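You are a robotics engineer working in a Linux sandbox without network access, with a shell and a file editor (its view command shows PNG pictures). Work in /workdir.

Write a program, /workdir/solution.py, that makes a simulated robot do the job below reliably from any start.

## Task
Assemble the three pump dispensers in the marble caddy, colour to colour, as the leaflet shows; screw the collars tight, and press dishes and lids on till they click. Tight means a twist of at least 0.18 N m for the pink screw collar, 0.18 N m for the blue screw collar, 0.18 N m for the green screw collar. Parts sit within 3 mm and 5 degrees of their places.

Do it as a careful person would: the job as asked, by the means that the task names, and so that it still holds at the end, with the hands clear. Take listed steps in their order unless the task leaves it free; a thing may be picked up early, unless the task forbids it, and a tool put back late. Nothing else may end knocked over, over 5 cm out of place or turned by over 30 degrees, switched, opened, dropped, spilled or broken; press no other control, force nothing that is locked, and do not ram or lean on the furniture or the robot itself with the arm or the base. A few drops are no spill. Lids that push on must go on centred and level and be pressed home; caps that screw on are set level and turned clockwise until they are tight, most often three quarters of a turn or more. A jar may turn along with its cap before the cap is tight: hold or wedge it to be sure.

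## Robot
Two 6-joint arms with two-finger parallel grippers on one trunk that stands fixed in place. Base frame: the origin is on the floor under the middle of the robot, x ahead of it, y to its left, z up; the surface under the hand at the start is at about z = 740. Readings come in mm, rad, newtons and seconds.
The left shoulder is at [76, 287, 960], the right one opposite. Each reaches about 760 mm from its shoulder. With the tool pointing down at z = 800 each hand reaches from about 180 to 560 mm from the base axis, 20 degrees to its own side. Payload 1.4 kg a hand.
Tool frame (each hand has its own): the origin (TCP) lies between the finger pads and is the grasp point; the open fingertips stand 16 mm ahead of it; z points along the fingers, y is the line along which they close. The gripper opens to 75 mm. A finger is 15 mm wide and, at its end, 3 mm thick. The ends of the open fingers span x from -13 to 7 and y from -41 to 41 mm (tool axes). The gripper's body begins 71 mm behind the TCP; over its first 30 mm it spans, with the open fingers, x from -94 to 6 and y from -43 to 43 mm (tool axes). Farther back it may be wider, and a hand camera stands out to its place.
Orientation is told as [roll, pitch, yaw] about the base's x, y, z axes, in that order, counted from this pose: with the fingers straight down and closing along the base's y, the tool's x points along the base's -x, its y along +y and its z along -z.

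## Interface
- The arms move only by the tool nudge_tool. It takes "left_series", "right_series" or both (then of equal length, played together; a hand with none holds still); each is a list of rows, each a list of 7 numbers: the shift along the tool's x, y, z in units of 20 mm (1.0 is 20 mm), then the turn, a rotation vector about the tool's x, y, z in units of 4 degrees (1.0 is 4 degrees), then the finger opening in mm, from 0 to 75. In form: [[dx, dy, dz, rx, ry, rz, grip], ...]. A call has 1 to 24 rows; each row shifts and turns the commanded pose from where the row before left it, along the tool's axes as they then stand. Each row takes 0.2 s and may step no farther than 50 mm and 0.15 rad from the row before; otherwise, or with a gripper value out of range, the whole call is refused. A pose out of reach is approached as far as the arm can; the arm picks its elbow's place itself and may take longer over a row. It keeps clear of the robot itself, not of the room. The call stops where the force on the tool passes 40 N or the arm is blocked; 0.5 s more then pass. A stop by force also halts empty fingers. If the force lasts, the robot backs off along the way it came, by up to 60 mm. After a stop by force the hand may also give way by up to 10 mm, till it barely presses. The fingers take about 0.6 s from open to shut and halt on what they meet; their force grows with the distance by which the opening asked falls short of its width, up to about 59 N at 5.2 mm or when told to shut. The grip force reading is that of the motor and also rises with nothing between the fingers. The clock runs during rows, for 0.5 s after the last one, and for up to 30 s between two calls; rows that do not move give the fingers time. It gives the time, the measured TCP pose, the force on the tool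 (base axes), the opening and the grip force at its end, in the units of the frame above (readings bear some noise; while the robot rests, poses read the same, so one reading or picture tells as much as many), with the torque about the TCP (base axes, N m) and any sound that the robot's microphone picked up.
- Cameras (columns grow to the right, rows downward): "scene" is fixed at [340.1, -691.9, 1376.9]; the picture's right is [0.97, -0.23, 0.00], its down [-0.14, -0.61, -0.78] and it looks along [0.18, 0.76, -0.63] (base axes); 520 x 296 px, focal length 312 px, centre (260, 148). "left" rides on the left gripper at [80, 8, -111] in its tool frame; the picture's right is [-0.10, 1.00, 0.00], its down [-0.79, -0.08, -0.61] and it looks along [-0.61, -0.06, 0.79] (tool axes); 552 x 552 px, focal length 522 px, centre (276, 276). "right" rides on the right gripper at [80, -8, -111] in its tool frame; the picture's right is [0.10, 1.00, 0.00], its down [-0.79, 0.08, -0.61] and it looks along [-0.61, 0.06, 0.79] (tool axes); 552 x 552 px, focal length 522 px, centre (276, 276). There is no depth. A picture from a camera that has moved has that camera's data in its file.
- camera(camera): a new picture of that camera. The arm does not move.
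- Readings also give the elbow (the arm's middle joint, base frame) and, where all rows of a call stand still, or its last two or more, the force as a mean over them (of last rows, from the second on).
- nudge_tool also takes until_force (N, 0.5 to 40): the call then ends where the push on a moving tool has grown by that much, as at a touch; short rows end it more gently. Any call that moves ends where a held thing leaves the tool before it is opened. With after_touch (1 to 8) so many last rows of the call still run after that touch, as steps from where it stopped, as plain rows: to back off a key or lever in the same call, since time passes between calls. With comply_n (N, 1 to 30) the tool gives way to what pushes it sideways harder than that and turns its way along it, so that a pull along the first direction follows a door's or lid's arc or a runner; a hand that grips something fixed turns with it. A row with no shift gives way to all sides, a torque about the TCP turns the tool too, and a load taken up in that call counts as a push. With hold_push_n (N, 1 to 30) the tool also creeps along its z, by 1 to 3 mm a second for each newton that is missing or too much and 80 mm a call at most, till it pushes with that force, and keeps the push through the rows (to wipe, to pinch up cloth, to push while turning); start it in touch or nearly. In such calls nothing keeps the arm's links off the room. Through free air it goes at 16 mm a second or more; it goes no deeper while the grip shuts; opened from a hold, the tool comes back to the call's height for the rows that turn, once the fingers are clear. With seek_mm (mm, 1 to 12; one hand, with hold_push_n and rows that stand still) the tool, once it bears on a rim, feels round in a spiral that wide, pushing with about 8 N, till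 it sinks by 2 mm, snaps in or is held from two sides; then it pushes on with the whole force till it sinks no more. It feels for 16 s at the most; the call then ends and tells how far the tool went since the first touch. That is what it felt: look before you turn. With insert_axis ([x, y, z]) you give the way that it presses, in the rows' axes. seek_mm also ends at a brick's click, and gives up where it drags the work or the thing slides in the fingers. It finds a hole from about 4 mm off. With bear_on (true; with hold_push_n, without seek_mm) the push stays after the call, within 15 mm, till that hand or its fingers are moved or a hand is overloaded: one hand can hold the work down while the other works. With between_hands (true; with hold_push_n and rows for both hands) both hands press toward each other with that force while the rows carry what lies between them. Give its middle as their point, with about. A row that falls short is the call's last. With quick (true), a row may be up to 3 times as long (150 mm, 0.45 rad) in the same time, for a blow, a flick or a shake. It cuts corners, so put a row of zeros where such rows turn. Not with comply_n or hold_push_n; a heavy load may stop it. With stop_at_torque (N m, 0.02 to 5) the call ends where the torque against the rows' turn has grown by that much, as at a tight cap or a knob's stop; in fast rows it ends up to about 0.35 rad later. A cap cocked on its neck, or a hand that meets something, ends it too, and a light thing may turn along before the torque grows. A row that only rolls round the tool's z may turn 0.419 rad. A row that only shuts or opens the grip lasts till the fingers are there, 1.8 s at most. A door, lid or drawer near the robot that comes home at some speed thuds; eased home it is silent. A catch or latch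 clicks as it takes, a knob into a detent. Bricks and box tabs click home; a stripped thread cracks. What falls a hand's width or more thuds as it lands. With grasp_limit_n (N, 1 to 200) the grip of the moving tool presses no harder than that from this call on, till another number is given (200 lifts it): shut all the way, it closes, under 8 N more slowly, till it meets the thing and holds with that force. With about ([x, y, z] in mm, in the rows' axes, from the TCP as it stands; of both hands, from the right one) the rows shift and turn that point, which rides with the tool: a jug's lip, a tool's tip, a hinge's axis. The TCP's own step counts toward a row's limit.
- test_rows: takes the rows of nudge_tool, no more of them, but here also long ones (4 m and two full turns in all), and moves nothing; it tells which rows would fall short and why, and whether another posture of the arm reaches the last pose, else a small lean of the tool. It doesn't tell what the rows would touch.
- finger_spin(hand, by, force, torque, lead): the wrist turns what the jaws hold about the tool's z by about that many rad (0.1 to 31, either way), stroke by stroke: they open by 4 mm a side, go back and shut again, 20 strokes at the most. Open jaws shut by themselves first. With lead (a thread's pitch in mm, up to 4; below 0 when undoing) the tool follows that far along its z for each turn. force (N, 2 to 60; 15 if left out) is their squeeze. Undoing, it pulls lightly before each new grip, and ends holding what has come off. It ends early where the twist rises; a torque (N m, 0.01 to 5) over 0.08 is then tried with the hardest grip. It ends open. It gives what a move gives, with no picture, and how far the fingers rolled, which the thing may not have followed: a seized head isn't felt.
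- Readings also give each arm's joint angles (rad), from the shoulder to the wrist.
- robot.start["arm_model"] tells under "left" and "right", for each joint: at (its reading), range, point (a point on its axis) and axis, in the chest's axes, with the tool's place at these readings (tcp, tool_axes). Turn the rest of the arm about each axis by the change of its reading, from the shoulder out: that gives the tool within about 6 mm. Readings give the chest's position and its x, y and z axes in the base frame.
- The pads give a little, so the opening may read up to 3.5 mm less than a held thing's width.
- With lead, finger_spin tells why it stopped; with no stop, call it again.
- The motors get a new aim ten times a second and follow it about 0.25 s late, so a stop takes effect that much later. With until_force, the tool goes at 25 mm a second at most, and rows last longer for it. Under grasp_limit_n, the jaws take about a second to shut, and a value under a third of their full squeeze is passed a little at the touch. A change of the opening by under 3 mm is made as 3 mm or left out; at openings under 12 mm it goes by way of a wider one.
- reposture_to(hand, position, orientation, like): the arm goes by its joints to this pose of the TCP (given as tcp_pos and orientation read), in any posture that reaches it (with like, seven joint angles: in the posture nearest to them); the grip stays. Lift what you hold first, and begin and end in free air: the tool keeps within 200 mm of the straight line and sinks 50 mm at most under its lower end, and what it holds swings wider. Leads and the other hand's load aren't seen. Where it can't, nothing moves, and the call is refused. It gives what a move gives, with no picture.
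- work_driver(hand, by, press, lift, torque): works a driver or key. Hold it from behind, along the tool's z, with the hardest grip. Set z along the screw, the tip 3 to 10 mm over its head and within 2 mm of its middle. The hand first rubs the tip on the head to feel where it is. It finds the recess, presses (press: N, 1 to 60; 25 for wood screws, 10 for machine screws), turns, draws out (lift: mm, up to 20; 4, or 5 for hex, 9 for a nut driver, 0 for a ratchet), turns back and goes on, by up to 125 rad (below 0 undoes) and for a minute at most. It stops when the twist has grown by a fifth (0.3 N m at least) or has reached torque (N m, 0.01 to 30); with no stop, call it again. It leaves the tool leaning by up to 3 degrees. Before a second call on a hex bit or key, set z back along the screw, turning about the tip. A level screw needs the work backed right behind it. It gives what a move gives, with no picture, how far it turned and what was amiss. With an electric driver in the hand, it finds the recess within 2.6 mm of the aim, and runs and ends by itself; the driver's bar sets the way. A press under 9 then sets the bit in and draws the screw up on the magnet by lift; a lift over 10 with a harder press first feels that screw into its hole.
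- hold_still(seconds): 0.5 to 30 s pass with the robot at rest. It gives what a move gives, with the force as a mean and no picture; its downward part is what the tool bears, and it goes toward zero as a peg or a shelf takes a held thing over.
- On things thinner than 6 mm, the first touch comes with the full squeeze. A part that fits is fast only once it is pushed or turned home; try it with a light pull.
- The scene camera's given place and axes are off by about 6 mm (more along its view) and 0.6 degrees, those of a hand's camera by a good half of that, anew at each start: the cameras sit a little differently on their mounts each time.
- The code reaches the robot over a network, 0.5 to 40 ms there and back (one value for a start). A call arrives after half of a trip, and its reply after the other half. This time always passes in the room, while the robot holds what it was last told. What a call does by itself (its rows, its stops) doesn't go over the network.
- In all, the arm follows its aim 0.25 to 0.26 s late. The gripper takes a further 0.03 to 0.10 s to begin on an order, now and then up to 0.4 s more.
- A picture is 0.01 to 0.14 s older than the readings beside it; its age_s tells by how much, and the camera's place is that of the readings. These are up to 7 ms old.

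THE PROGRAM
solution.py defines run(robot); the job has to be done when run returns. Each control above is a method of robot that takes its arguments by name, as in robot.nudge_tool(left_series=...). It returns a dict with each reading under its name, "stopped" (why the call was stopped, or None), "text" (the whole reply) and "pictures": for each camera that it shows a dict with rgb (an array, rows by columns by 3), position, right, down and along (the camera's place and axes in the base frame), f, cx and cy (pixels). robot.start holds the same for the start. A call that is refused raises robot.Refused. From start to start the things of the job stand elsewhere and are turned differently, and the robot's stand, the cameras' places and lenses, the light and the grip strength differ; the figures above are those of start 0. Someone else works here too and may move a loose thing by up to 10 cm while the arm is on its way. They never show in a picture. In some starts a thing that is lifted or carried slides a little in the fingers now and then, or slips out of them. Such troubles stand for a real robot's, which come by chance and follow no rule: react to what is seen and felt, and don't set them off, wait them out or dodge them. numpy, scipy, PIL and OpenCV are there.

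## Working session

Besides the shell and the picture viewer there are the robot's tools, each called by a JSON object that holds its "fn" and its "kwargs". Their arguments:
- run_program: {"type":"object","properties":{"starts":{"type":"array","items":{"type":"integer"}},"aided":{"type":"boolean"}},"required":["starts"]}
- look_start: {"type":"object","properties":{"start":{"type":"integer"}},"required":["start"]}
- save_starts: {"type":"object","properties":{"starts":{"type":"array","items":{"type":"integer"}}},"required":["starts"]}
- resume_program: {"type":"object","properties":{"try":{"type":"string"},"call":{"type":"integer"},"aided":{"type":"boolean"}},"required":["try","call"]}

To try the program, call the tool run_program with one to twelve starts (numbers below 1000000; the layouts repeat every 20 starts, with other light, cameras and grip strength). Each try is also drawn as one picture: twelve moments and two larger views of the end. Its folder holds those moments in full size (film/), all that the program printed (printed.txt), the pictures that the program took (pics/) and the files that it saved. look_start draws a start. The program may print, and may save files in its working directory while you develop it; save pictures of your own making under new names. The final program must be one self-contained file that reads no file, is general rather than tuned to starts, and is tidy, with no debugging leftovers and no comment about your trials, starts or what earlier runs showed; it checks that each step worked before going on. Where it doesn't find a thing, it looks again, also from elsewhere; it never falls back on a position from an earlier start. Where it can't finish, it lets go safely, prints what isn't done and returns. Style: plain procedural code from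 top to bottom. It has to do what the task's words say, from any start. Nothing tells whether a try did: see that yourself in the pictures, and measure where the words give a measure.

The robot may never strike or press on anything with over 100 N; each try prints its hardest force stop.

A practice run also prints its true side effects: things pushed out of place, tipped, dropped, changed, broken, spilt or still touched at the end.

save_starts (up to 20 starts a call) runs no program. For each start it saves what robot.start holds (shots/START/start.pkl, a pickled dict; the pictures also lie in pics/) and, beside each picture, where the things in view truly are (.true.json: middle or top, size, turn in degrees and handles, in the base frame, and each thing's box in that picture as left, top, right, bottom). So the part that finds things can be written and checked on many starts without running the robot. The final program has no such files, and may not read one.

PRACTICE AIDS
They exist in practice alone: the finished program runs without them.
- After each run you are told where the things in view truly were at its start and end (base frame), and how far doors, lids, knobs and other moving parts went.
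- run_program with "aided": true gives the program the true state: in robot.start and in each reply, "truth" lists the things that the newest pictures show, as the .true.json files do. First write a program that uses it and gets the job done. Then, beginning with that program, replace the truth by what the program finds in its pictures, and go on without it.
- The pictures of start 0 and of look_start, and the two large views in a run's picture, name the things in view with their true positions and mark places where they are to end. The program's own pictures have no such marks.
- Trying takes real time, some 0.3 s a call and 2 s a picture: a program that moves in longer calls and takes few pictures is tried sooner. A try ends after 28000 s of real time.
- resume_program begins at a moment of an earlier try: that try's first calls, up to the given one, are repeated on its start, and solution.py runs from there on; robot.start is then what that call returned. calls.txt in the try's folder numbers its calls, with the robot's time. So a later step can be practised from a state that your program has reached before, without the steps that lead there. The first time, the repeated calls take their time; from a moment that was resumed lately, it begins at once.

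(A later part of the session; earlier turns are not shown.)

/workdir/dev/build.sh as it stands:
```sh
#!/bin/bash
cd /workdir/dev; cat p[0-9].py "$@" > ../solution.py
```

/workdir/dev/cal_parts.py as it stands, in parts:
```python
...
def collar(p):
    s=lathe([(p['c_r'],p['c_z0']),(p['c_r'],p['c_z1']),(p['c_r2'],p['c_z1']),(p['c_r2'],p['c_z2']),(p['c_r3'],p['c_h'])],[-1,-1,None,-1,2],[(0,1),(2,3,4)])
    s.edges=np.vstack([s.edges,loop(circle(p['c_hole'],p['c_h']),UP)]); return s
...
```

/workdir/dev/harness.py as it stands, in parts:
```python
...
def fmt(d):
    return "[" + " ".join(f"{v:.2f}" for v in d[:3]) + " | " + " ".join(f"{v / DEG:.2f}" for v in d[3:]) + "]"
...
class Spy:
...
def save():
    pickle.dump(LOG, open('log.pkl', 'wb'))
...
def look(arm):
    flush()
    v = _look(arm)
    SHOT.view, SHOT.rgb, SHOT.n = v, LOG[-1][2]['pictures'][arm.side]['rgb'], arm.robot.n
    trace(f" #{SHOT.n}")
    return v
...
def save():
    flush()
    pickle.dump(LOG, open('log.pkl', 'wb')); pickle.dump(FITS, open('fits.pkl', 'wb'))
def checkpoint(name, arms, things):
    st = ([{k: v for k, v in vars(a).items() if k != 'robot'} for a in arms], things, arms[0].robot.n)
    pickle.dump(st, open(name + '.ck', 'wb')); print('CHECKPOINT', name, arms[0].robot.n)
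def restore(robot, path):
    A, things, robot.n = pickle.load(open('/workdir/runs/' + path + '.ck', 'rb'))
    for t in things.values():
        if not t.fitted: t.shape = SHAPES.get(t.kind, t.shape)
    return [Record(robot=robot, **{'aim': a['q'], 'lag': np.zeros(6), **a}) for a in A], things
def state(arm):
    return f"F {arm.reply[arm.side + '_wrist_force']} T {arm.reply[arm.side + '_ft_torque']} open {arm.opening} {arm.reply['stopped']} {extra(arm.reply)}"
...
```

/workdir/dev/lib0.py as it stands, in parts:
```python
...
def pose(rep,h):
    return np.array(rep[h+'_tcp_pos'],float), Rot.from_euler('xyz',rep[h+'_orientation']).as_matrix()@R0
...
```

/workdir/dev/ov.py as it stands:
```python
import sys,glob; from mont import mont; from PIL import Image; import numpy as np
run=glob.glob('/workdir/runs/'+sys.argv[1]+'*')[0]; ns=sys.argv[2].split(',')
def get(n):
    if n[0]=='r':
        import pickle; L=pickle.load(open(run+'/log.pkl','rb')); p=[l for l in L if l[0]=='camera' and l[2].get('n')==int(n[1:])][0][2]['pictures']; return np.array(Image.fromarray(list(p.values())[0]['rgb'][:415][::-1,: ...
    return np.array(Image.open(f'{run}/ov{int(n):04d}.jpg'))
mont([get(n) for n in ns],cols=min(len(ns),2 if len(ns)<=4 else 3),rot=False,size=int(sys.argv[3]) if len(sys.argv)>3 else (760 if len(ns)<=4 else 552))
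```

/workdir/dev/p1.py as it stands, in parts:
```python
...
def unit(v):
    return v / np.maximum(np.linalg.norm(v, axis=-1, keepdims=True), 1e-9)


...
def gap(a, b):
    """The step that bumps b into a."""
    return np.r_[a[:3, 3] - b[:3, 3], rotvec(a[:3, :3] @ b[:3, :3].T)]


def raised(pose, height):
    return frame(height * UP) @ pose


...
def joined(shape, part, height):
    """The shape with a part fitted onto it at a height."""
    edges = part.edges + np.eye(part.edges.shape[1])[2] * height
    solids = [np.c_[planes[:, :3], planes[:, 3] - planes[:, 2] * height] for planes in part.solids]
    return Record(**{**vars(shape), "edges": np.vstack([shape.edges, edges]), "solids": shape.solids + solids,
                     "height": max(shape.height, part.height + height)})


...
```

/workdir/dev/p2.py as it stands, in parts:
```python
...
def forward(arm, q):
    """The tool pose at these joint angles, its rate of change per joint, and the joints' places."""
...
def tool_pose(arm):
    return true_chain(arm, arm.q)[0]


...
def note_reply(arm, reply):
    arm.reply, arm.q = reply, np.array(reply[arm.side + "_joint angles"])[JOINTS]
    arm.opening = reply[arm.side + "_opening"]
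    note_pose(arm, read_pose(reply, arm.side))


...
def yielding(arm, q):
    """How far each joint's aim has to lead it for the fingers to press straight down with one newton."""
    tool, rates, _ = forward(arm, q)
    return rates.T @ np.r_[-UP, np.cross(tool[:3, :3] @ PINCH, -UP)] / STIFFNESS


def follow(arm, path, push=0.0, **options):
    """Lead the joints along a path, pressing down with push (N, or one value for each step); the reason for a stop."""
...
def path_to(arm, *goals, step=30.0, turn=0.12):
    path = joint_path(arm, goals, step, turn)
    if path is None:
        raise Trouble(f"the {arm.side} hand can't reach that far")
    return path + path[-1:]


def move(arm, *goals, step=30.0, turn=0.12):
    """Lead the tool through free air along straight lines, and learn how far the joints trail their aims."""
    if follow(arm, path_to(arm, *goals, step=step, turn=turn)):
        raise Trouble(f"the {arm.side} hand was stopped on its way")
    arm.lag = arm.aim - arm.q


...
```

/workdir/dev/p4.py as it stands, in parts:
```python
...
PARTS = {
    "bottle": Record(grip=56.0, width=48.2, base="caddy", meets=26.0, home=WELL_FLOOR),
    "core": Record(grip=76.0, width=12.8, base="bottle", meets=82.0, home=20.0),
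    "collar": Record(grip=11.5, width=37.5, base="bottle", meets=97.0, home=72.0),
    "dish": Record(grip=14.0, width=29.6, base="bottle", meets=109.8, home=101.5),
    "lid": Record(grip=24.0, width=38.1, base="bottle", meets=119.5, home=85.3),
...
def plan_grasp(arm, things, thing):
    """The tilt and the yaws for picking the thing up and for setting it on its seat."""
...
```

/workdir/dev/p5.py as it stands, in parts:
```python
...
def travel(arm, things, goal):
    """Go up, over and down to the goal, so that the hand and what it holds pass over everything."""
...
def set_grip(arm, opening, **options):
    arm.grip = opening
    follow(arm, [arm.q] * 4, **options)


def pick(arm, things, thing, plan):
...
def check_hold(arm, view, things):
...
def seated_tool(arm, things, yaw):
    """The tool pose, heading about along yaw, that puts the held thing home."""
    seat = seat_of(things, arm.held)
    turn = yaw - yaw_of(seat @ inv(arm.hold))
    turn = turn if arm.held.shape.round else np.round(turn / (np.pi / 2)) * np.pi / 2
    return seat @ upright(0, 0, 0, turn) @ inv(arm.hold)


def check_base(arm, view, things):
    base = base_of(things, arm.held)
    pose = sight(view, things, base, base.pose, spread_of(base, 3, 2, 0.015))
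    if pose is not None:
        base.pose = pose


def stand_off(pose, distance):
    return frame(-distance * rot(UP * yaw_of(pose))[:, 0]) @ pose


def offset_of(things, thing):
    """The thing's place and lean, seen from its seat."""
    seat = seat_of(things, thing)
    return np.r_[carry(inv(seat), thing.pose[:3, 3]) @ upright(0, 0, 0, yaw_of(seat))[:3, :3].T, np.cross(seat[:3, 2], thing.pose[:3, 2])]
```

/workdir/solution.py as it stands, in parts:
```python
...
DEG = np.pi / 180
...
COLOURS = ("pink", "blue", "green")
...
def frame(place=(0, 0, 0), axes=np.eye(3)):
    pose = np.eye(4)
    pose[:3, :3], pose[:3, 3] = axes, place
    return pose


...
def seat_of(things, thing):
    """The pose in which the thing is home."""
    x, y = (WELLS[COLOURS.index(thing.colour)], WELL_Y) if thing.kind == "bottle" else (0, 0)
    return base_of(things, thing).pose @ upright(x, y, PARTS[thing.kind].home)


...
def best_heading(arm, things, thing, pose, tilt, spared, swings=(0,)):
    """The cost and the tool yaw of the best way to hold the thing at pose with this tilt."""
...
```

```bash
cd /workdir && cut -c1-200 runs/015_start0/printed.txt | head -64; ./py dev/ov.py 015 337,339,341,349 2>&1 | tail -1; ls runs/015_start0/*.jpg | xargs -n1 basename | tr '\n' ' '; ./py - <<'E'
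import pickle
L=pickle.load(open('runs/015_start0/log.pkl','rb'))
for n,kw,r in L:
    if 'heard' in r['text']: print(r.keys(), r.get('heard'))
E
```

```text
turned -28.39809613449321 F [-0.1, -0.6, -1.7] T [0.01, -0.04, -0.04] open 37.0 stopped in row 12 (right hand): the torque grew by the amount asked; the commanded pose is now the measured one []
 #325
    pink bottle q 0.88 n 99 tint 1.00 [-0.61 2.29 0.11 | -0.63 -0.78 1.03] sd [0.34 0.37 0.30 | 0.44 0.40 0.44]
    pink collar q 0.91 n 56 tint 1.00 [0.18 0.59 0.11 | -0.73 0.33 0.00] sd [0.32 0.37 0.28 | 0.65 0.63 0.06]
  OFF [0.18 0.59 0.10 | -0.73 0.33 0.00] ([487.0, 108.0, 831.0], -131.0, 0, [821.0, 840.0])
pink dish namespace(cost=np.float64(8.26747437492526), tilt=np.float64(0.6108652381980153), pick_yaw=np.float64(0.33211754151217326), place_yaw=np.float64(0.7683862482897165))
 #327
    pink dish q 0.72 n 55 tint 1.00 [1.97 -1.00 0.92 | 0.10 0.23 -0.00] sd [0.66 0.34 0.59 | 0.49 0.39 0.06]
  to grasp [-0.36 -3.47 -58.54 | -0.19 0.47 0.14]
 #329
    pink dish q 0.82 n 69 tint 1.00 [-0.09 -0.27 1.11 | 0.10 0.15 -0.00] sd [0.69 0.37 0.42 | 0.41 0.35 0.06]
  to grasp [-0.25 -0.03 -17.82 | 0.05 -0.03 0.22]
 #331
    pink dish q 0.88 n 72 tint 1.00 [0.00 -0.00 1.15 | -0.01 0.28 -0.00] sd [0.64 0.33 0.29 | 0.36 0.29 0.06]
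  to grasp [-0.31 0.73 0.20 | 0.08 -0.00 0.23]
  shut 28.5 35.3 []
 #333
    pink dish q 0.90 n 58 tint 0.88 [-0.37 -0.05 0.39 | -0.32 0.03 0.00] sd [0.68 0.34 0.29 | 0.40 0.32 0.06]
 #335
    pink dish q 0.91 n 58 tint 1.00 [-0.67 -0.53 0.56 | -0.08 -0.67 0.00] sd [0.67 0.35 0.30 | 0.39 0.33 0.06]
 #337
    pink dish q 0.81 n 50 tint 1.00 [0.45 0.64 -0.40 | -0.02 0.23 0.00] sd [0.59 0.65 0.32 | 0.43 0.43 0.06]
    pink bottle q 0.93 n 151 tint 1.00 [-1.13 0.12 0.69 | -0.60 0.37 -0.38] sd [0.29 0.36 0.30 | 0.31 0.27 0.41]
  OFF [-31.53 -37.29 32.74 | 0.95 -0.85 -0.01] F [-1.6, -1.1, -0.1] T [0.01, -0.01, 0.01] open 28.5 None []
 #339
    pink dish q 0.84 n 53 tint 1.00 [0.07 0.10 -0.07 | -0.06 0.16 0.00] sd [0.53 0.59 0.31 | 0.42 0.37 0.06]
    pink bottle q 0.87 n 92 tint 1.00 [0.64 1.11 -1.09 | 0.75 -0.28 0.54] sd [0.51 0.65 0.40 | 0.36 0.31 0.74]
  OFF [0.28 -0.05 31.22 | -0.70 0.65 0.01] F [-1.5, -1.6, -0.4] T [-0.03, -0.01, 0.0] open 28.5 None []
CHECKPOINT dishover 339
 #341
    pink dish q 0.81 n 51 tint 1.00 [0.00 -0.02 -0.01 | -0.09 0.03 -0.00] sd [0.55 0.61 0.31 | 0.42 0.37 0.06]
    pink bottle q 0.89 n 130 tint 1.00 [-0.50 -0.97 0.45 | -0.88 0.54 -0.95] sd [0.32 0.40 0.19 | 0.28 0.24 0.50]
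  OFF [-0.20 0.53 6.29 | 0.36 -0.34 -0.00] F [0.7, 0.8, -0.4] T [0.02, 0.02, 0.03] open 28.5 None []
CHECKPOINT dishnear 341
PUSH 2 [-2.23 -0.52 -5.10 | -0.26 0.21 0.15] F [-0.4, -0.5, 0.2] T [0.05, -0.02, -0.01] open 28.5 None []
 #343
    pink dish q 0.84 n 53 tint 1.00 [-0.11 -0.15 0.09 | -0.03 -0.01 -0.00] sd [0.54 0.59 0.31 | 0.41 0.35 0.06]
    pink bottle q 0.85 n 133 tint 1.00 [-1.45 -1.29 -0.35 | -0.46 -0.19 0.05] sd [0.28 0.34 0.19 | 0.26 0.23 0.51]
  OFF [-0.03 -0.65 1.24 | 0.17 0.38 -0.00] F [-0.4, -0.5, 0.2] T [0.05, -0.02, -0.01] open 28.5 None []
PUSH 5 [-2.31 -0.33 -6.36 | -0.71 0.33 0.10] F [0.5, -0.7, 3.5] T [0.02, -0.04, -0.03] open 28.5 None []
 #345
    pink dish q 0.84 n 53 tint 1.00 [-0.21 -0.21 0.18 | 0.12 -0.08 0.00] sd [0.53 0.57 0.31 | 0.41 0.35 0.06]
    pink bottle q 0.83 n 131 tint 1.00 [-0.69 -0.89 -1.05 | -0.27 0.29 0.01] sd [0.26 0.33 0.19 | 0.25 0.21 0.48]
  OFF [-0.14 -0.88 1.22 | 0.07 0.06 -0.00] F [0.5, -0.7, 3.5] T [0.02, -0.04, -0.03] open 28.5 None []
PUSH 8 [-2.01 -0.94 -7.37 | -0.91 0.53 0.21] F [0.3, -0.9, 5.9] T [0.07, -0.08, 0.02] open 28.5 None []
 #347
    pink dish q 0.85 n 54 tint 1.00 [-0.10 -0.11 0.07 | 0.02 -0.03 -0.00] sd [0.53 0.57 0.31 | 0.41 0.35 0.06]
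    pink bottle q 0.85 n 132 tint 1.00 [-0.72 -0.39 -1.06 | -0.09 0.22 -0.10] sd [0.25 0.32 0.18 | 0.24 0.21 0.47]
  OFF [-0.24 -0.95 1.21 | -0.02 0.06 -0.00] F [0.3, -0.9, 5.9] T [0.07, -0.08, 0.02] open 28.5 None []
PUSH 11 [-1.79 -1.57 -9.17 | -1.07 0.70 0.26] F [-0.4, 0.1, 11.7] T [0.08, -0.14, -0.04] open 28.5 None ['heard: snap']
 #349
    pink dish q 0.90 n 55 tint 1.00 [0.16 0.18 -0.11 | 0.14 -0.20 -0.00] sd [0.52 0.56 0.31 | 0.39 0.37 0.06]
    pink bottle q 0.83 n 135 tint 1.00 [-0.18 -0.91 -0.86 | -0.13 0.26 -0.08] sd [0.26 0.32 0.19 | 0.25 0.21 0.48]
  OFF [0.07 -0.71 0.10 | 0.05 -0.26 0.00] F [-0.4, 0.1, 11.7] T [0.08, -0.14, -0.04] open 28.5 None ['heard: snap']
PUSH 14 [-3.49 -1.59 -10.49 | -1.34 0.83 0.31] F [1.4, 0.9, 12.6] T [0.02, -0.1, 0.02] open 28.5 None []
 #351
    pink dish q 0.90 n 57 tint 1.00 [0.09 0.05 -0.03 | 0.00 -0.08 0.00] sd [0.49 0.55 0.31 | 0.38 0.35 0.06]
    pink bottle q 0.85 n 136 tint 1.00 [-2.02 -0.94 -1.26 | -0.22 0.20 0.12] sd [0.25 0.31 0.18 | 0.24 0.21 0.46]
  OFF [0.15 -0.66 0.05 | 0.06 -0.35 0.01] F [1.4, 0.9, 12.6] T [0.02, -0.1, 0.02] open 28.5 None []
PUSH 17 [0.48 0.48 -5.86 | -0.38 -0.15 0.04] F [0.4, 0.5, -0.9] T [0.01, -0.02, -0.03] open 28.5 stopped in row 4 (right hand): the arm was blocked; the commanded pose is now the measured one []
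 #353
    pink dish q 0.86 n 49 tint 1.00 [-0.01 0.03 -0.03 | -0.41 0.59 0.00] sd [0.62 0.66 0.34 | 0.43 0.37 0.06]
    pink bottle q 0.83 n 133 tint 1.00 [4.25 2.56 4.25 | 0.02 -0.08 -0.13] sd [0.26 0.31 0.19 | 0.24 0.22 0.51]
  OFF [0.23 -0.59 0.09 | 0.55 -0.64 0.00] F [0.4, 0.5, -0.9] T [0.01, -0.02, -0.03] open 28.5 stopped in row 4 (right hand): the arm was blocked; the commanded pose is now the measured one []
ov0325.jpg ov0327.jpg ov0329.jpg ov0331.jpg ov0333.jpg ov0335.jpg ov0337.jpg ov0339.jpg ov0341.jpg ov0343.jpg ov0345.jpg ov0347.jpg ov0349.jpg ov0351.jpg ov0353.jpg ov0355.jpg dict_keys(['stopped', 'text', 'clock', 'left_tcp_pos', 'left_orientation', 'left_wrist_force', 'left_mean force', 'left_ft_torque', 'left_opening', 'left_grip_force', 'left_joint angles', 'left_elbow', 'right_tcp_pos', 'right_orientation', 'right_wrist_force', 'right_mean force', 'right_ft_torque', 'right_opening', 'right_grip_force', 'right_joint angles', 'right_elbow', "right joints allow a turn about the tool's z of", 'chest position', 'chest axes', 'heard', 'truth', 'pictures', 'n']) snap
```

```bash
cd /workdir
cat > dev/x9.py <<'E'
def merge(things, thing):
    b = things['bottle', thing.colour]
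    b.shape = joined(b.shape, thing.shape, PARTS[thing.kind].home); thing.fitted, thing.pose = True, None
def both(arm, things):
    v = look(arm); check_hold(arm, v, things); check_base(arm, v, things)
    print('  OFF', fmt(offset_of(things, arm.held)), state(arm))
def run(robot):
    robot = Spy(robot)
    try:
        arms, things = restore(robot, '015_start0/dishpressed')
        arm = arms[1]; thing = arm.held
        set_grip(arm, 46); arm.held = None
        move(arm, raised(tool_pose(arm), 40), step=8)
        merge(things, thing)
        thing = things['lid', 'pink']; part = PARTS['lid']
        plan = plan_grasp(arm, things, thing); print(thing.name, plan)
        pick(arm, things, thing, plan)
        over = part.meets - part.home
        travel(arm, things, stand_off(raised(seated_tool(arm, things, plan.place_yaw), over + 15), 50))
        both(arm, things)
        move(arm, raised(seated_tool(arm, things, plan.place_yaw), over + 15), step=15)
        both(arm, things)
        follow(arm, path_to(arm, raised(seated_tool(arm, things, plan.place_yaw), 15), step=4))
        both(arm, things)
        checkpoint('lidnear', arms, things)
        goal = raised(seated_tool(arm, things, plan.place_yaw), 0)
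        path = path_to(arm, goal, step=2)
        for f in (2, 5, 8, 11, 14):
            follow(arm, path if f == 2 else [path[-1]] * 4, f); print('PUSH', f, fmt(gap(tool_pose(arm), goal)), state(arm))
            both(arm, things)
        checkpoint('lidpushed', arms, things)
        for f in (18, 22, 26):
            here = tool_pose(arm)
            way = gap(forward(arm, arm.q + 10 * yielding(arm, arm.q))[0], forward(arm, arm.q)[0])
            axis = unit(way[:3]) @ forward(arm, arm.q)[0][:3, :3]
            note_reply(arm, robot.nudge_tool(right_series=[[0, 0, 0, 0, 0, 0, 0]] * 10, hold_push_n=f, insert_axis=axis.tolist()))
            print('HOLD', f, fmt(way), fmt(gap(tool_pose(arm), here)), state(arm), arm.reply['right_mean force'])
            both(arm, things)
    except Trouble as e:
        print('TROUBLE', e)
    finally:
        save()
E
dev/build.sh harness.py x9.py
```

```text
(no output)
```

{"fn": "resume_program", "kwargs": {"try": "015_start0", "call": 355, "aided": true}}

```text
start 0: the program ran to its end; ended at 503 s after 33 calls; force stops 0; side effects: pump lid pink is still touched; picture: runs/016_start0/film.png
truly, at the start (base frame, mm): marble dispenser caddy middle [483.0, 40.0, 753.0], turned -90.0 degrees; pink square bottle middle [493.0, 342.0, 789.0], turned -108.0 degrees; pink pump core middle [365.0, 306.0, 795.0], turned -108.0 degrees; blue square bottle middle [469.0, 271.0, 789.0], turned -108.0 degrees; green square bottle middle [517.0, 414.0, 789.0], turned -108.0 degrees; pink screw collar middle [367.0, -167.0, 758.0], turned -93.0 degrees; steel pump dish middle [445.0, -171.0, 757.0], turned -93.0 degrees; pink dust lid middle [514.0, -325.0, 767.0], turned -93.0 degrees; blue screw collar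 middle [363.0, -242.0, 758.0], turned -93.0 degrees; steel pump dish middle [440.0, -246.0, 757.0], turned -93.0 degrees; blue dust lid middle [522.0, -175.0, 767.0], turned -93.0 degrees; green screw collar middle [358.0, -317.0, 758.0], turned -93.0 degrees; steel pump dish middle [436.0, -321.0, 757.0], turned -93.0 degrees; green dust lid middle [518.0, -250.0, 767.0], turned -93.0 degrees; right pump dispenser parts board middle [440.0, -246.0, 744.0], turned -93.0 degrees; left pump dispenser parts board middle [445.0, 358.0, 762.0], turned -108.0 degrees
truly, at the end (base frame, mm): marble dispenser caddy middle [483.0, 40.0, 753.0], turned -90.0 degrees; pink square bottle middle [486.0, 107.0, 791.0], turned -180.0 degrees; pink pump core middle [485.0, 106.0, 814.0], turned -134.0 degrees; blue square bottle middle [487.0, 40.0, 789.0], turned 180.0 degrees; blue pump core middle [487.0, 39.0, 813.0], turned -163.0 degrees; green square bottle middle [487.0, -28.0, 789.0], turned -90.0 degrees; green pump core middle [487.0, -28.0, 813.0], turned -160.0 degrees; pink screw collar middle [484.0, 105.0, 832.0], turned -131.0 degrees; pink dust lid middle [483.0, 104.0, 855.0], turned -46.0 degrees; blue screw collar middle [363.0, -242.0, 758.0], turned -93.0 degrees; steel pump dish middle [440.0, -246.0, 757.0], turned -93.0 degrees; blue dust lid middle [522.0, -175.0, 767.0], turned -93.0 degrees; green screw collar middle [358.0, -317.0, 758.0], turned -93.0 degrees; steel pump dish middle [436.0, -321.0, 757.0], turned -93.0 degrees; green dust lid middle [518.0, -250.0, 767.0], turned -93.0 degrees; left pump dispenser parts board middle [444.0, 358.0, 762.0], turned -108.0 degrees
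le q 0.94 n 102 tint 1.00 [-0.21 -0.04 -1.34 | -0.62 0.73 0.07] sd [0.28 0.31 0.20 | 0.25 0.25 0.49]
  OFF [-1.67 -2.29 6.88 | 0.79 -0.64 -0.00] F [0.0, 0.4, 3.1] T [0.01, -0.02, -0.02] open 37.5 None []
PUSH 5 [-1.62 -0.59 0.41 | 0.06 -0.13 -0.03] F [0.0, 1.2, 6.5] T [0.08, -0.06, 0.02] open 37.5 None []
 #380
    pink lid q 0.92 n 51 tint 1.00 [0.07 0.06 0.02 | -0.08 -0.10 -0.00] sd [0.39 0.49 0.20 | 0.59 0.56 0.06]
    pink bottle q 0.91 n 106 tint 1.00 [-0.84 -0.77 -0.83 | 0.08 -0.04 -0.20] sd [0.28 0.30 0.19 | 0.25 0.25 0.45]
  OFF [-0.64 -1.01 2.12 | 0.40 -0.81 0.01] F [0.0, 1.2, 6.5] T [0.08, -0.06, 0.02] open 37.5 None []
PUSH 8 [-2.42 -0.30 -0.20 | -0.02 -0.04 0.08] F [1.6, 1.1, 7.3] T [0.09, -0.05, 0.02] open 37.5 None []
 #382
    pink lid q 0.92 n 50 tint 1.00 [0.05 0.10 -0.03 | 0.03 0.07 -0.00] sd [0.38 0.47 0.20 | 0.58 0.56 0.06]
    pink bottle q 0.91 n 108 tint 1.00 [-1.48 0.38 -0.32 | -0.02 0.10 0.08] sd [0.27 0.30 0.19 | 0.25 0.24 0.45]
  OFF [-0.65 -0.97 1.98 | 0.35 -0.75 0.01] F [1.6, 1.1, 7.3] T [0.09, -0.05, 0.02] open 37.5 None []
PUSH 11 [-2.70 -1.53 -2.20 | -0.37 0.18 -0.11] F [0.1, -0.2, 10.2] T [0.12, -0.11, 0.02] open 37.5 None []
 #384
    pink lid q 0.83 n 47 tint 1.00 [-0.22 -0.30 -0.02 | 0.44 -0.43 0.00] sd [0.42 0.52 0.21 | 0.61 0.65 0.06]
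    pink bottle q 0.92 n 108 tint 1.00 [-0.84 -2.00 -1.68 | -0.17 0.23 -0.06] sd [0.28 0.30 0.20 | 0.25 0.24 0.47]
  OFF [-0.81 -1.27 1.62 | 0.67 -1.21 0.01] F [0.1, -0.2, 10.2] T [0.12, -0.11, 0.02] open 37.5 None []
PUSH 14 [-0.83 0.91 1.02 | 0.56 -0.44 -0.09] F [0.5, 0.2, -0.7] T [0.08, -0.03, -0.01] open 37.5 stopped in row 4 (right hand): the arm was blocked; the commanded pose is now the measured one ['heard: snap']
 #386
    pink lid q 0.70 n 34 tint 1.00 [0.08 0.14 0.08 | -0.29 0.20 -0.00] sd [0.40 0.52 0.23 | 0.84 0.87 0.06]
    pink bottle q 0.90 n 109 tint 1.00 [2.97 2.78 3.62 | -0.02 -0.25 -0.03] sd [0.26 0.30 0.19 | 0.25 0.24 0.47]
  OFF [-0.57 -0.78 1.08 | 1.30 -1.36 0.01] F [0.5, 0.2, -0.7] T [0.08, -0.03, -0.01] open 37.5 stopped in row 4 (right hand): the arm was blocked; the commanded pose is now the measured one ['heard: snap']
CHECKPOINT lidpushed 386
HOLD 18 [-36.42 -35.07 -65.30 | -9.60 9.97 -0.02] [-6.51 -5.09 -0.50 | 5.63 -5.94 0.19] F [-1.1, 0.8, 7.4] T [-0.14, 0.13, -0.02] open 37.5 None [] [1.85, 1.74, 5.03]
 #388
    pink lid q 0.49 n 36 tint 0.86 [-0.99 -0.63 -0.63 | -0.82 1.77 0.00] sd [0.42 0.46 0.17 | 0.77 0.81 0.06]
TROUBLE the pink lid is not in the hand
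```

```bash
cd /workdir && cut -c1-220 runs/016_start0/printed.txt
```

```text
pink lid namespace(cost=np.float64(7.5252247536158094), tilt=np.float64(0.6981317007977318), pick_yaw=np.float64(-0.04658297437535021), place_yaw=np.float64(0.7689702289587431))
 #359
    pink lid q 1.00 n 55 tint 1.00 [0.64 -2.68 2.88 | -0.22 -0.06 0.00] sd [0.49 0.13 0.25 | 0.31 0.54 0.06]
  to grasp [1.20 0.51 -54.78 | 1.40 0.19 -0.10]
 #361
    pink lid q 0.98 n 78 tint 1.00 [0.27 0.11 2.46 | -0.31 0.12 0.00] sd [0.37 0.11 0.16 | 0.28 0.47 0.06]
  to grasp [1.44 1.46 -20.15 | 0.39 -0.07 0.08]
 #363
    pink lid q 0.98 n 76 tint 1.00 [0.01 0.45 2.66 | -0.21 -0.19 -0.00] sd [0.39 0.11 0.13 | 0.27 0.40 0.06]
  to grasp [0.97 1.04 1.38 | -0.16 -0.04 -0.04]
 #365
    pink lid q 0.94 n 74 tint 1.00 [0.13 0.58 2.60 | -0.14 -0.20 -0.00] sd [0.40 0.11 0.13 | 0.27 0.40 0.06]
  to grasp [0.99 0.98 1.38 | -0.20 -0.02 -0.04]
  shut 37.5 33.8 []
 #368
    pink lid q 0.96 n 53 tint 0.75 [0.01 -0.28 0.64 | 0.18 0.58 -0.00] sd [0.59 0.12 0.19 | 0.60 0.57 0.06]
 #370
    pink lid q 0.88 n 50 tint 0.62 [0.61 -0.02 -0.28 | -0.23 -0.02 -0.00] sd [0.50 0.11 0.18 | 0.54 0.51 0.06]
 #372
    pink lid q 1.00 n 54 tint 1.00 [0.03 0.03 0.20 | 0.59 -0.64 -0.00] sd [0.32 0.38 0.16 | 0.52 0.47 0.06]
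    pink bottle q 0.93 n 97 tint 1.00 [-0.60 1.31 0.35 | 0.11 -0.21 0.41] sd [0.43 0.44 0.35 | 0.33 0.31 0.63]
  OFF [-37.17 -34.10 46.83 | 1.08 0.02 -0.02] F [-0.4, -1.1, -0.5] T [-0.01, -0.04, 0.01] open 37.5 None []
 #374
    pink lid q 1.00 n 53 tint 1.00 [0.06 0.08 -0.04 | 0.12 -0.10 -0.00] sd [0.31 0.37 0.16 | 0.50 0.48 0.06]
    pink bottle q 0.89 n 107 tint 1.00 [-0.37 -0.60 0.20 | 0.79 -0.27 -0.01] sd [0.56 0.55 0.33 | 0.22 0.25 2.26]
  OFF [1.33 4.09 47.89 | -0.45 0.39 0.01] F [-1.1, -3.1, -1.3] T [0.02, -0.01, 0.01] open 37.5 None []
 #376
    pink lid q 0.91 n 51 tint 1.00 [-0.02 -0.04 0.01 | 0.03 -0.07 0.00] sd [0.35 0.44 0.19 | 0.56 0.53 0.06]
    pink bottle q 0.90 n 91 tint 1.00 [1.32 -0.00 -0.45 | -0.60 -0.36 0.00] sd [0.31 0.35 0.23 | 0.27 0.24 0.47]
  OFF [-2.42 -1.64 11.45 | 0.31 0.51 -0.01] F [0.9, 0.2, -0.6] T [0.0, 0.02, -0.03] open 37.5 None []
CHECKPOINT lidnear 376
PUSH 2 [-1.35 -1.10 6.25 | 0.30 -0.05 -0.14] F [0.0, 0.4, 3.1] T [0.01, -0.02, -0.02] open 37.5 None []
 #378
    pink lid q 0.87 n 50 tint 1.00 [-0.08 -0.08 0.03 | -0.11 0.15 0.00] sd [0.37 0.48 0.21 | 0.61 0.56 0.06]
    pink bottle q 0.94 n 102 tint 1.00 [-0.21 -0.04 -1.34 | -0.62 0.73 0.07] sd [0.28 0.31 0.20 | 0.25 0.25 0.49]
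  OFF [-1.67 -2.29 6.88 | 0.79 -0.64 -0.00] F [0.0, 0.4, 3.1] T [0.01, -0.02, -0.02] open 37.5 None []
PUSH 5 [-1.62 -0.59 0.41 | 0.06 -0.13 -0.03] F [0.0, 1.2, 6.5] T [0.08, -0.06, 0.02] open 37.5 None []
 #380
    pink lid q 0.92 n 51 tint 1.00 [0.07 0.06 0.02 | -0.08 -0.10 -0.00] sd [0.39 0.49 0.20 | 0.59 0.56 0.06]
    pink bottle q 0.91 n 106 tint 1.00 [-0.84 -0.77 -0.83 | 0.08 -0.04 -0.20] sd [0.28 0.30 0.19 | 0.25 0.25 0.45]
  OFF [-0.64 -1.01 2.12 | 0.40 -0.81 0.01] F [0.0, 1.2, 6.5] T [0.08, -0.06, 0.02] open 37.5 None []
PUSH 8 [-2.42 -0.30 -0.20 | -0.02 -0.04 0.08] F [1.6, 1.1, 7.3] T [0.09, -0.05, 0.02] open 37.5 None []
 #382
    pink lid q 0.92 n 50 tint 1.00 [0.05 0.10 -0.03 | 0.03 0.07 -0.00] sd [0.38 0.47 0.20 | 0.58 0.56 0.06]
    pink bottle q 0.91 n 108 tint 1.00 [-1.48 0.38 -0.32 | -0.02 0.10 0.08] sd [0.27 0.30 0.19 | 0.25 0.24 0.45]
  OFF [-0.65 -0.97 1.98 | 0.35 -0.75 0.01] F [1.6, 1.1, 7.3] T [0.09, -0.05, 0.02] open 37.5 None []
PUSH 11 [-2.70 -1.53 -2.20 | -0.37 0.18 -0.11] F [0.1, -0.2, 10.2] T [0.12, -0.11, 0.02] open 37.5 None []
 #384
    pink lid q 0.83 n 47 tint 1.00 [-0.22 -0.30 -0.02 | 0.44 -0.43 0.00] sd [0.42 0.52 0.21 | 0.61 0.65 0.06]
    pink bottle q 0.92 n 108 tint 1.00 [-0.84 -2.00 -1.68 | -0.17 0.23 -0.06] sd [0.28 0.30 0.20 | 0.25 0.24 0.47]
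  OFF [-0.81 -1.27 1.62 | 0.67 -1.21 0.01] F [0.1, -0.2, 10.2] T [0.12, -0.11, 0.02] open 37.5 None []
PUSH 14 [-0.83 0.91 1.02 | 0.56 -0.44 -0.09] F [0.5, 0.2, -0.7] T [0.08, -0.03, -0.01] open 37.5 stopped in row 4 (right hand): the arm was blocked; the commanded pose is now the measured one ['heard: snap']
 #386
    pink lid q 0.70 n 34 tint 1.00 [0.08 0.14 0.08 | -0.29 0.20 -0.00] sd [0.40 0.52 0.23 | 0.84 0.87 0.06]
    pink bottle q 0.90 n 109 tint 1.00 [2.97 2.78 3.62 | -0.02 -0.25 -0.03] sd [0.26 0.30 0.19 | 0.25 0.24 0.47]
  OFF [-0.57 -0.78 1.08 | 1.30 -1.36 0.01] F [0.5, 0.2, -0.7] T [0.08, -0.03, -0.01] open 37.5 stopped in row 4 (right hand): the arm was blocked; the commanded pose is now the measured one ['heard: snap']
CHECKPOINT lidpushed 386
HOLD 18 [-36.42 -35.07 -65.30 | -9.60 9.97 -0.02] [-6.51 -5.09 -0.50 | 5.63 -5.94 0.19] F [-1.1, 0.8, 7.4] T [-0.14, 0.13, -0.02] open 37.5 None [] [1.85, 1.74, 5.03]
 #388
    pink lid q 0.49 n 36 tint 0.86 [-0.99 -0.63 -0.63 | -0.82 1.77 0.00] sd [0.42 0.46 0.17 | 0.77 0.81 0.06]
TROUBLE the pink lid is not in the hand
```

```bash
cd /workdir
ls shots | tr '\n' ' '; ls shots/0 shots/0/pics; ./py - <<'E'
import json,glob
for s in range(20):
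    T=json.load(open(glob.glob(f'shots/{s}/pics/*scene.true.json')[0]))
    T=T if isinstance(T,list) else T.get('things',T)
    out=[]
    for t in T:
        n=t['name']
        if any(k in n for k in('collar','dish','lid')): out.append(f"{n[0]}{n.split()[-1][0]}({t['centre'][0]:.0f},{t['centre'][1]:.0f})")
    print(s,' '.join(out))
E
```

```text
0 1 10 11 12 13 14 15 16 17 18 19 2 3 4 5 6 7 8 9 shots/0:
pics
start.pkl

shots/0/pics:
000_left.json
000_left.png
000_left.true.json
000_right.json
000_right.png
000_right.true.json
000_scene.json
000_scene.png
000_scene.true.json
0 pc(367,-167) sd(445,-171) pl(514,-325) bc(363,-242) sd(440,-246) bl(522,-175) gc(358,-317) sd(436,-321) gl(518,-250)
1 pc(365,-177) sd(443,-177) pl(521,-327) bc(365,-252) sd(443,-252) bl(521,-177) gc(365,-327) sd(443,-327) gl(521,-252)
2 pc(342,-175) sd(420,-170) pl(506,-316) bc(346,-250) sd(424,-245) bl(497,-166) gc(351,-325) sd(428,-320) gl(502,-241)
3 pc(363,-180) sd(441,-176) pl(527,-321) bc(367,-255) sd(445,-250) bl(519,-171) gc(371,-330) sd(449,-325) gl(523,-246)
4 pc(366,-170) sd(444,-174) pl(515,-328) bc(363,-245) sd(440,-249) bl(522,-178) gc(359,-320) sd(437,-324) gl(518,-253)
5 pc(365,-177) sd(443,-177) pl(521,-327) bc(365,-252) sd(443,-252) bl(521,-177) gc(365,-327) sd(443,-327) gl(521,-252)
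6 pc(365,-177) sd(443,-177) pl(521,-327) bc(365,-252) sd(443,-252) bl(521,-177) gc(365,-327) sd(443,-327) gl(521,-252)
7 pc(365,-177) sd(443,-177) pl(521,-327) bc(365,-252) sd(443,-252) bl(521,-177) gc(365,-327) sd(443,-327) gl(521,-252)
8 pc(365,-177) sd(443,-177) pl(521,-327) bc(365,-252) sd(443,-252) bl(521,-177) gc(365,-327) sd(443,-327) gl(521,-252)
9 pc(350,-167) sd(428,-172) pl(497,-326) bc(346,-242) sd(424,-247) bl(506,-176) gc(342,-317) sd(419,-322) gl(502,-251)
10 pc(368,-169) sd(446,-169) pl(523,-320) bc(368,-244) sd(446,-244) bl(524,-170) gc(367,-319) sd(445,-319) gl(524,-245)
11 pc(365,-177) sd(443,-177) pl(521,-327) bc(365,-252) sd(443,-252) bl(521,-177) gc(365,-327) sd(443,-327) gl(521,-252)
12 pc(323,-180) sd(401,-175) pl(488,-320) bc(328,-255) sd(406,-250) bl(479,-170) gc(332,-329) sd(410,-325) gl(483,-245)
13 pc(359,-167) sd(437,-168) pl(513,-319) bc(358,-242) sd(436,-243) bl(515,-169) gc(357,-317) sd(435,-318) gl(514,-244)
14 pc(367,-173) sd(445,-175) pl(520,-327) bc(366,-248) sd(444,-250) bl(523,-177) gc(364,-323) sd(442,-325) gl(522,-252)
15 pc(350,-179) sd(428,-178) pl(508,-327) bc(351,-254) sd(429,-253) bl(506,-177) gc(352,-329) sd(430,-328) gl(507,-252)
16 pc(335,-170) sd(412,-174) pl(483,-327) bc(331,-245) sd(409,-249) bl(490,-177) gc(328,-320) sd(405,-324) gl(487,-252)
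17 pc(355,-167) sd(433,-173) pl(499,-328) bc(349,-242) sd(427,-247) bl(511,-179) gc(344,-316) sd(422,-322) gl(505,-253)
18 pc(365,-177) sd(443,-177) pl(521,-327) bc(365,-252) sd(443,-252) bl(521,-177) gc(365,-327) sd(443,-327) gl(521,-252)
19 pc(358,-168) sd(436,-171) pl(508,-324) bc(355,-243) sd(433,-246) bl(514,-174) gc(352,-318) sd(430,-321) gl(511,-249)
```

```bash
cd /workdir && cat dev/lib0.py | head -20; cat > /tmp/reach.py <<'E'
import sys,pickle,copy; sys.path.insert(0,'/workdir')
from solution import *
import solution as S
class R: n=0
arms,things=restore(R(),'015_start0/dishpressed')
for t in things.values():
    if t.kind!='caddy' and not (t.kind=='bottle'): t.pose=None
base=things['caddy'].pose.copy()
for dx,dy in [(0,0),(100,0),(70,70),(0,100),(-70,70),(-100,0),(-70,-70),(0,-100),(70,-70),(50,50),(0,60),(50,-50)]:
    things['caddy'].pose=frame((dx,dy,0))@base
    for c in COLOURS: things['bottle',c].pose=seat_of(things,things['bottle',c])
    out=[]
    for arm,key in((arms[0],('bottle','green')),(arms[0],('core','green')),(arms[1],('collar','pink')),(arms[1],('lid','pink'))):
        thing=things[key]; spared=[thing,things['bottle',key[1]],things['caddy']]
        if key[0]=='bottle': spared+= [things['bottle',c] for c in COLOURS]
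        swings=(-30*DEG,0,30*DEG) if key[0]=='collar' else (0,)
        r=[(round(t/DEG),best_heading(arm,things,thing,seat_of(things,thing),t,spared,swings)) for t in np.arange(15,76,5)*DEG]
        r=[(t,round(c,1),round(y/DEG)) for t,(c,y) in r if c<np.inf]
        out.append(f"{key[0]} {r[:1]}..{r[-1:]}")
    print((dx,dy),*out)
E
./py /tmp/reach.py
```

```text
import numpy as np, pickle, time
from scipy.spatial.transform import Rotation as Rot
R0 = np.diag([-1.0, 1.0, -1.0])
def rpy(r,p,y): return Rot.from_euler('xyz',[r,p,y],degrees=True).as_matrix()@R0
def pose(rep,h):
    return np.array(rep[h+'_tcp_pos'],float), Rot.from_euler('xyz',rep[h+'_orientation']).as_matrix()@R0
def rows_to(p0,R0_,p1,R1,grip,step=30.,astep=0.12,n=None):
    rv=Rot.from_matrix(R0_.T@R1).as_rotvec()
    if n is None: n=max(1,int(np.ceil(max(np.linalg.norm(p1-p0)/step,np.linalg.norm(rv)/astep))))
    rows=[];R=R0_
    for i in range(n):
        d=R.T@(p1-p0)/n
        rows.append([*(d/20).tolist(),*(np.degrees(rv/n)/4).tolist(),float(grip)])
        R=R@Rot.from_rotvec(rv/n).as_matrix()
    return rows
LOG=[]
class G: pass
def setup(robot):
    G.robot=robot; G.rep=robot.start; G.grip={'left':75,'right':75}; LOG.append(('start',robot.start,None))
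def save(): pickle.dump(LOG,open('log.pkl','wb'))
(0, 0) bottle [(30, np.float64(3.7), 0)]..[(70, np.float64(6.1), 0)] core [(30, np.float64(2.6), -37)]..[(75, np.float64(2.8), -22)] collar [(35, np.float64(3.2), 44)]..[(60, np.float64(9.5), 29)] lid [(35, np.float64(2.7), 44)]..[(75, np.float64(2.6), 14)]
(100, 0) bottle [(50, np.float64(3.3), 0)]..[(70, np.float64(5.9), 0)] core [(45, np.float64(2.9), -32)]..[(75, np.float64(2.3), -32)] collar [(50, np.float64(8.4), 38)]..[(75, np.float64(11.3), 38)] lid [(50, np.float64(3.2), 38)]..[(75, np.float64(2.4), 23)]
(70, 70) bottle [(30, np.float64(6.8), 0)]..[(70, np.float64(5.9), 0)] core [(30, np.float64(5.2), -27)]..[(75, np.float64(2.4), -27)] collar []..[] lid [(55, np.float64(3.6), 44)]..[(75, np.float64(2.8), 14)]
(0, 100) bottle [(15, np.float64(4.4), 0)]..[(70, np.float64(6.5), 0)] core [(15, np.float64(5.1), -28)]..[(75, np.float64(3.3), 17)] collar [(60, np.float64(8.1), 35)]..[(70, np.float64(13.8), 35)] lid [(50, np.float64(3.0), 50)]..[(75, np.float64(2.6), 20)]
(-70, 70) bottle [(15, np.float64(3.5), 0)]..[(70, np.float64(6.9), -90)] core [(15, np.float64(3.0), -36)]..[(75, np.float64(3.8), 9)] collar [(35, np.float64(8.7), 53)]..[(75, np.float64(11.3), 38)] lid [(35, np.float64(3.1), 53)]..[(75, np.float64(2.7), 23)]
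(-100, 0) bottle [(15, np.float64(4.3), -90)]..[(70, np.float64(6.6), 0)] core [(15, np.float64(3.4), -45)]..[(75, np.float64(3.4), 0)] collar [(20, np.float64(2.8), 51)]..[(75, np.float64(8.2), 6)] lid [(20, np.float64(2.9), 51)]..[(75, np.float64(3.0), 21)]
(-70, -70) bottle [(30, np.float64(3.8), -90)]..[(70, np.float64(6.2), -90)] core [(25, np.float64(4.6), -48)]..[(75, np.float64(2.9), -18)] collar [(15, np.float64(2.7), 44)]..[(75, np.float64(7.1), -1)] lid [(15, np.float64(2.9), 44)]..[(75, np.float64(3.2), -1)]
(0, -100) bottle [(50, np.float64(4.2), -90)]..[(70, np.float64(6.3), -90)] core [(40, np.float64(3.6), -45)]..[(75, np.float64(2.6), -30)] collar [(20, np.float64(2.9), 36)]..[(75, np.float64(5.2), -9)] lid [(20, np.float64(3.1), 36)]..[(75, np.float64(2.9), 21)]
(70, -70) bottle [(55, np.float64(4.2), 0)]..[(70, np.float64(6.1), 0)] core [(50, np.float64(2.7), -39)]..[(75, np.float64(2.4), -24)] collar [(35, np.float64(3.7), 34)]..[(75, np.float64(7.3), 4)] lid [(35, np.float64(3.5), 34)]..[(75, np.float64(2.4), 19)]
(50, 50) bottle [(30, np.float64(4.3), 0)]..[(70, np.float64(5.9), 0)] core [(30, np.float64(3.3), -30)]..[(75, np.float64(2.6), -30)] collar [(50, np.float64(8.1), 44)]..[(60, np.float64(10.9), 29)] lid [(50, np.float64(2.9), 44)]..[(75, np.float64(2.6), 14)]
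(0, 60) bottle [(20, np.float64(3.9), 0)]..[(70, np.float64(6.3), 0)] core [(20, np.float64(3.4), -32)]..[(75, np.float64(3.2), -2)] collar [(45, np.float64(11.6), 48)]..[(65, np.float64(11.8), 33)] lid [(45, np.float64(2.6), 48)]..[(75, np.float64(2.6), 18)]
(50, -50) bottle [(50, np.float64(3.4), 0)]..[(70, np.float64(6.1), 0)] core [(40, np.float64(4.7), -38)]..[(75, np.float64(2.4), -23)] collar [(35, np.float64(3.4), 37)]..[(75, np.float64(7.3), 7)] lid [(35, np.float64(3.0), 37)]..[(75, np.float64(2.5), 22)]
```

```bash
cd /workdir && grep -h "PUSH" runs/013_start0/printed.txt runs/014_start0/printed.txt | cut -c1-230; ./py - <<'E'
import pickle,numpy as np
for run in ('013','014','015','016'):
    L=pickle.load(open(f'runs/{run}_start0/log.pkl','rb'))
    t=None
    for n,kw,r in L:
        if n=='nudge_tool':
            rows=np.array(kw['right_series'])
            if abs(r['right_wrist_force'][2])>5 or r['stopped']:
                print(run,r.get('n'),len(rows),'mm',np.round(np.linalg.norm(rows[:,:3],axis=1)*20)[:8],'deg',np.round(np.linalg.norm(rows[:,3:6],axis=1)*4,1)[:4],r['right_wrist_force'][2],r.get('right_mean force'),round(r['clock']-(t or 0),1),(r['stopped'] or '')[:50])
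            t=r['clock']
E
```

```text
PUSH 5 [-0.60 -0.53 -1.39 | -0.13 -0.06 -0.01] [ 0.04 -0.2   0.67 -0.42  0.15 -0.03] F [0.1, 0.0, 4.0] T [0.06, -0.03, 0.01] open 36.8 None []
PUSH 10 [-0.99 -1.36 -3.19 | -0.41 0.02 0.22] [ 0.03 -0.03  0.63 -0.21  0.17 -0.33] F [-1.5, -0.1, 9.3] T [0.05, -0.14, -0.03] open 36.8 None []
PUSH 20 [-1.31 0.97 -0.82 | -0.00 0.00 0.34] [ 0.14 -0.01  0.19 -0.12 -0.1  -0.19] F [0.3, -0.8, 2.0] T [-0.09, 0.01, -0.01] open 36.8 stopped in row 7 (right hand): the arm was blocked; the commanded pose is now the measured one 
PUSH 30 [-2.95 1.11 -1.93 | 0.67 -0.62 0.40] [ 0.23 -1.65  3.93 -3.16 -0.18 -0.09] F [-1.2, -0.9, 0.0] T [-0.06, -0.01, 0.0] open 36.8 stopped in row 8 (right hand): the arm was blocked; the commanded pose is now the measured one 
PUSH 0 [-1.00 0.87 -1.22 | -0.00 0.00 0.23] [ 0.12  0.03  0.21 -0.21 -0.05 -0.1 ] F [-1.6, -1.0, 0.1] T [0.1, 0.0, 0.01] open 36.8 None ['stops so far: 2']
PUSH 12 [-1.38 -1.86 -3.68 | -0.54 0.20 -0.03] [ 0.04 -0.01  0.65 -0.11  0.28 -0.09] F [-1.0, -1.0, 10.1] T [0.06, -0.21, -0.04] open 36.8 None []
PUSH 14 [-2.27 -1.98 -4.69 | -0.74 0.35 0.03] [ 0.1   0.11  0.56  0.11  0.32 -0.12] F [-1.4, -0.1, 13.3] T [0.07, -0.2, -0.04] open 36.8 None []
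PUSH 16 [-2.67 -2.49 -5.69 | -0.88 0.49 0.09] [ 0.09  0.21  0.52  0.27  0.3  -0.2 ] F [-0.6, 0.5, 15.9] T [0.1, -0.3, -0.04] open 36.8 None []
PUSH 18 [-3.27 -2.70 -5.99 | -0.99 0.52 0.09] [ 0.13  0.13  0.7   0.26  0.38 -0.2 ] F [-2.0, -0.4, 17.2] T [0.13, -0.3, -0.05] open 36.8 None []
PUSH 0 [-0.21 -0.32 -0.37 | 0.14 -0.14 0.11] [-0.03 -0.37  0.87 -0.66 -0.08 -0.11] F [-0.8, 0.2, 0.4] T [-0.02, -0.01, -0.06] open 36.8 None []
013 289 6 mm [36.  0.  0.  0.  0.  0.] deg [6. 0. 0. 0.] 9.3 [-1.44, -0.68, 9.06] 1.7 
013 290 7 mm [35. 35.  0.  0.  0.  0.  0.] deg [6. 6. 0. 0.] 2.0 [-2.45, -0.26, 18.11] 2.4 stopped in row 7 (right hand): the arm was blocked
013 291 10 mm [44. 43. 42. 40. 39.  0.  0.  0.] deg [7.2 7.2 7.2 7.2] 0.0 [0.81, 2.7, 26.12] 2.0 stopped in row 8 (right hand): the arm was blocked
013 294 4 mm [33.  1.  1.  0.] deg [7.8 6.6 6.6 0. ] 5.2 None 1.5 
014 288 7 mm [44. 43.  0.  0.  0.  0.  0.] deg [7.2 7.2 0.  0. ] 10.1 [-0.95, -0.04, 11.46] 379.2 
014 289 6 mm [14.  0.  0.  0.  0.  0.] deg [2.4 0.  0.  0. ] 13.3 [-1.23, -0.61, 13.12] 1.8 
014 290 6 mm [14.  0.  0.  0.  0.  0.] deg [2.4 0.  0.  0. ] 15.9 [-0.79, 0.33, 16.2] 1.7 
014 291 6 mm [14.  0.  0.  0.  0.  0.] deg [2.4 0.  0.  0. ] 17.2 [-1.44, -0.43, 16.84] 1.7 
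014 294 5 mm [16. 16.  1.  1.  0.] deg [4.1 4.  6.6 6.6] 6.1 None 1.7 
014 312 5 mm [16. 16.  1.  1.  0.] deg [4.3 4.3 6.6 6.6] 6.0 None 1.5 
014 324 4 mm [0. 0. 0. 0.] deg [2. 2. 2. 0.] 5.2 None 1.4 
015 321 21 mm [30.  1.  1.  1.  1.  1.  1.  1.] deg [6. 3. 3. 3.] -1.7 None 424.4 stopped in row 12 (right hand): the torque grew by
015 346 4 mm [23.  0.  0.  0.] deg [3.8 0.  0.  0. ] 5.9 [-0.51, -0.64, 6.89] 1.7 
015 348 4 mm [22.  0.  0.  0.] deg [3.8 0.  0.  0. ] 11.7 [-0.31, -0.58, 8.89] 1.8 
015 350 4 mm [22.  0.  0.  0.] deg [3.8 0.  0.  0. ] 12.6 [0.5, 0.82, 13.22] 1.7 
015 352 4 mm [22.  0.  0.  0.] deg [3.8 0.  0.  0. ] -0.9 [-0.15, -0.34, 15.3] 2.1 stopped in row 4 (right hand): the arm was blocked
016 379 4 mm [25.  0.  0.  0.] deg [4.1 0.  0.  0. ] 6.5 [0.43, 0.09, 5.78] 1.6 
016 381 4 mm [24.  0.  0.  0.] deg [4.1 0.  0.  0. ] 7.3 [0.37, -0.01, 7.01] 1.5 
016 383 4 mm [24.  0.  0.  0.] deg [4.1 0.  0.  0. ] 10.2 [0.21, 0.69, 10.49] 1.5 
016 385 4 mm [24.  0.  0.  0.] deg [4.1 0.  0.  0. ] -0.7 [-0.16, -0.47, 12.55] 2.1 stopped in row 4 (right hand): the arm was blocked
016 387 10 mm [0. 0. 0. 0. 0. 0. 0. 0.] deg [0. 0. 0. 0.] 7.4 [1.85, 1.74, 5.03] 2.8 
```

```bash
cd /workdir && ./py - <<'E'
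import pickle,numpy as np
L=pickle.load(open(f'runs/016_start0/log.pkl','rb'))
for n,kw,r in L[-14:]:
    if n=='camera':
        print(r['n'],[(t['name'][:14],t['centre'],t['tilt'],t['foot_top_z']) for t in r['truth'] if 'pink' in t['name'] and ('lid' in t['name'] or 'bottle' in t['name'] or 'collar' in t['name'])])
print(L[-1][2]['truth'][0])
E
./py dev/ov.py 016 374,378,386,r386
```

```text
376 [('pink square bo', [486.0, 108.0, 789.0], 1, [748.0, 830.0]), ('pink screw col', [486.0, 108.0, 831.0], 1, [821.0, 841.0]), ('pink dust lid', [485.0, 107.0, 864.0], 1, [845.0, 884.0])]
378 [('pink square bo', [487.0, 108.0, 789.0], 1, [748.0, 831.0]), ('pink screw col', [487.0, 108.0, 831.0], 1, [821.0, 841.0]), ('pink dust lid', [487.0, 107.0, 860.0], 1, [840.0, 880.0])]
380 [('pink square bo', [487.0, 108.0, 789.0], 0, [748.0, 830.0]), ('pink screw col', [487.0, 108.0, 830.0], 0, [821.0, 840.0]), ('pink dust lid', [487.0, 108.0, 855.0], 1, [835.0, 874.0])]
382 [('pink square bo', [487.0, 108.0, 789.0], 0, [748.0, 830.0]), ('pink screw col', [487.0, 108.0, 830.0], 0, [821.0, 840.0]), ('pink dust lid', [487.0, 108.0, 855.0], 1, [835.0, 874.0])]
384 [('pink square bo', [487.0, 108.0, 789.0], 0, [748.0, 830.0]), ('pink screw col', [487.0, 108.0, 830.0], 0, [821.0, 840.0]), ('pink dust lid', [487.0, 108.0, 854.0], 1, [835.0, 874.0])]
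386 [('pink square bo', [487.0, 108.0, 789.0], 0, [748.0, 830.0]), ('pink screw col', [487.0, 108.0, 831.0], 0, [821.0, 841.0]), ('pink dust lid', [487.0, 109.0, 854.0], 0, [834.0, 873.0])]
388 [('pink square bo', [486.0, 107.0, 791.0], 3, [748.0, 833.0]), ('pink screw col', [484.0, 105.0, 832.0], 3, [821.0, 843.0]), ('pink dust lid', [483.0, 104.0, 855.0], 3, [835.0, 876.0])]
{'name': 'marble dispenser caddy', 'centre': [483.0, 40.0, 753.0], 'size': [220.0, 84.0, 26.0], 'yaw': -90.0, 'tilt': 0, 'foot_top_z': [740.0, 766.0]}
```

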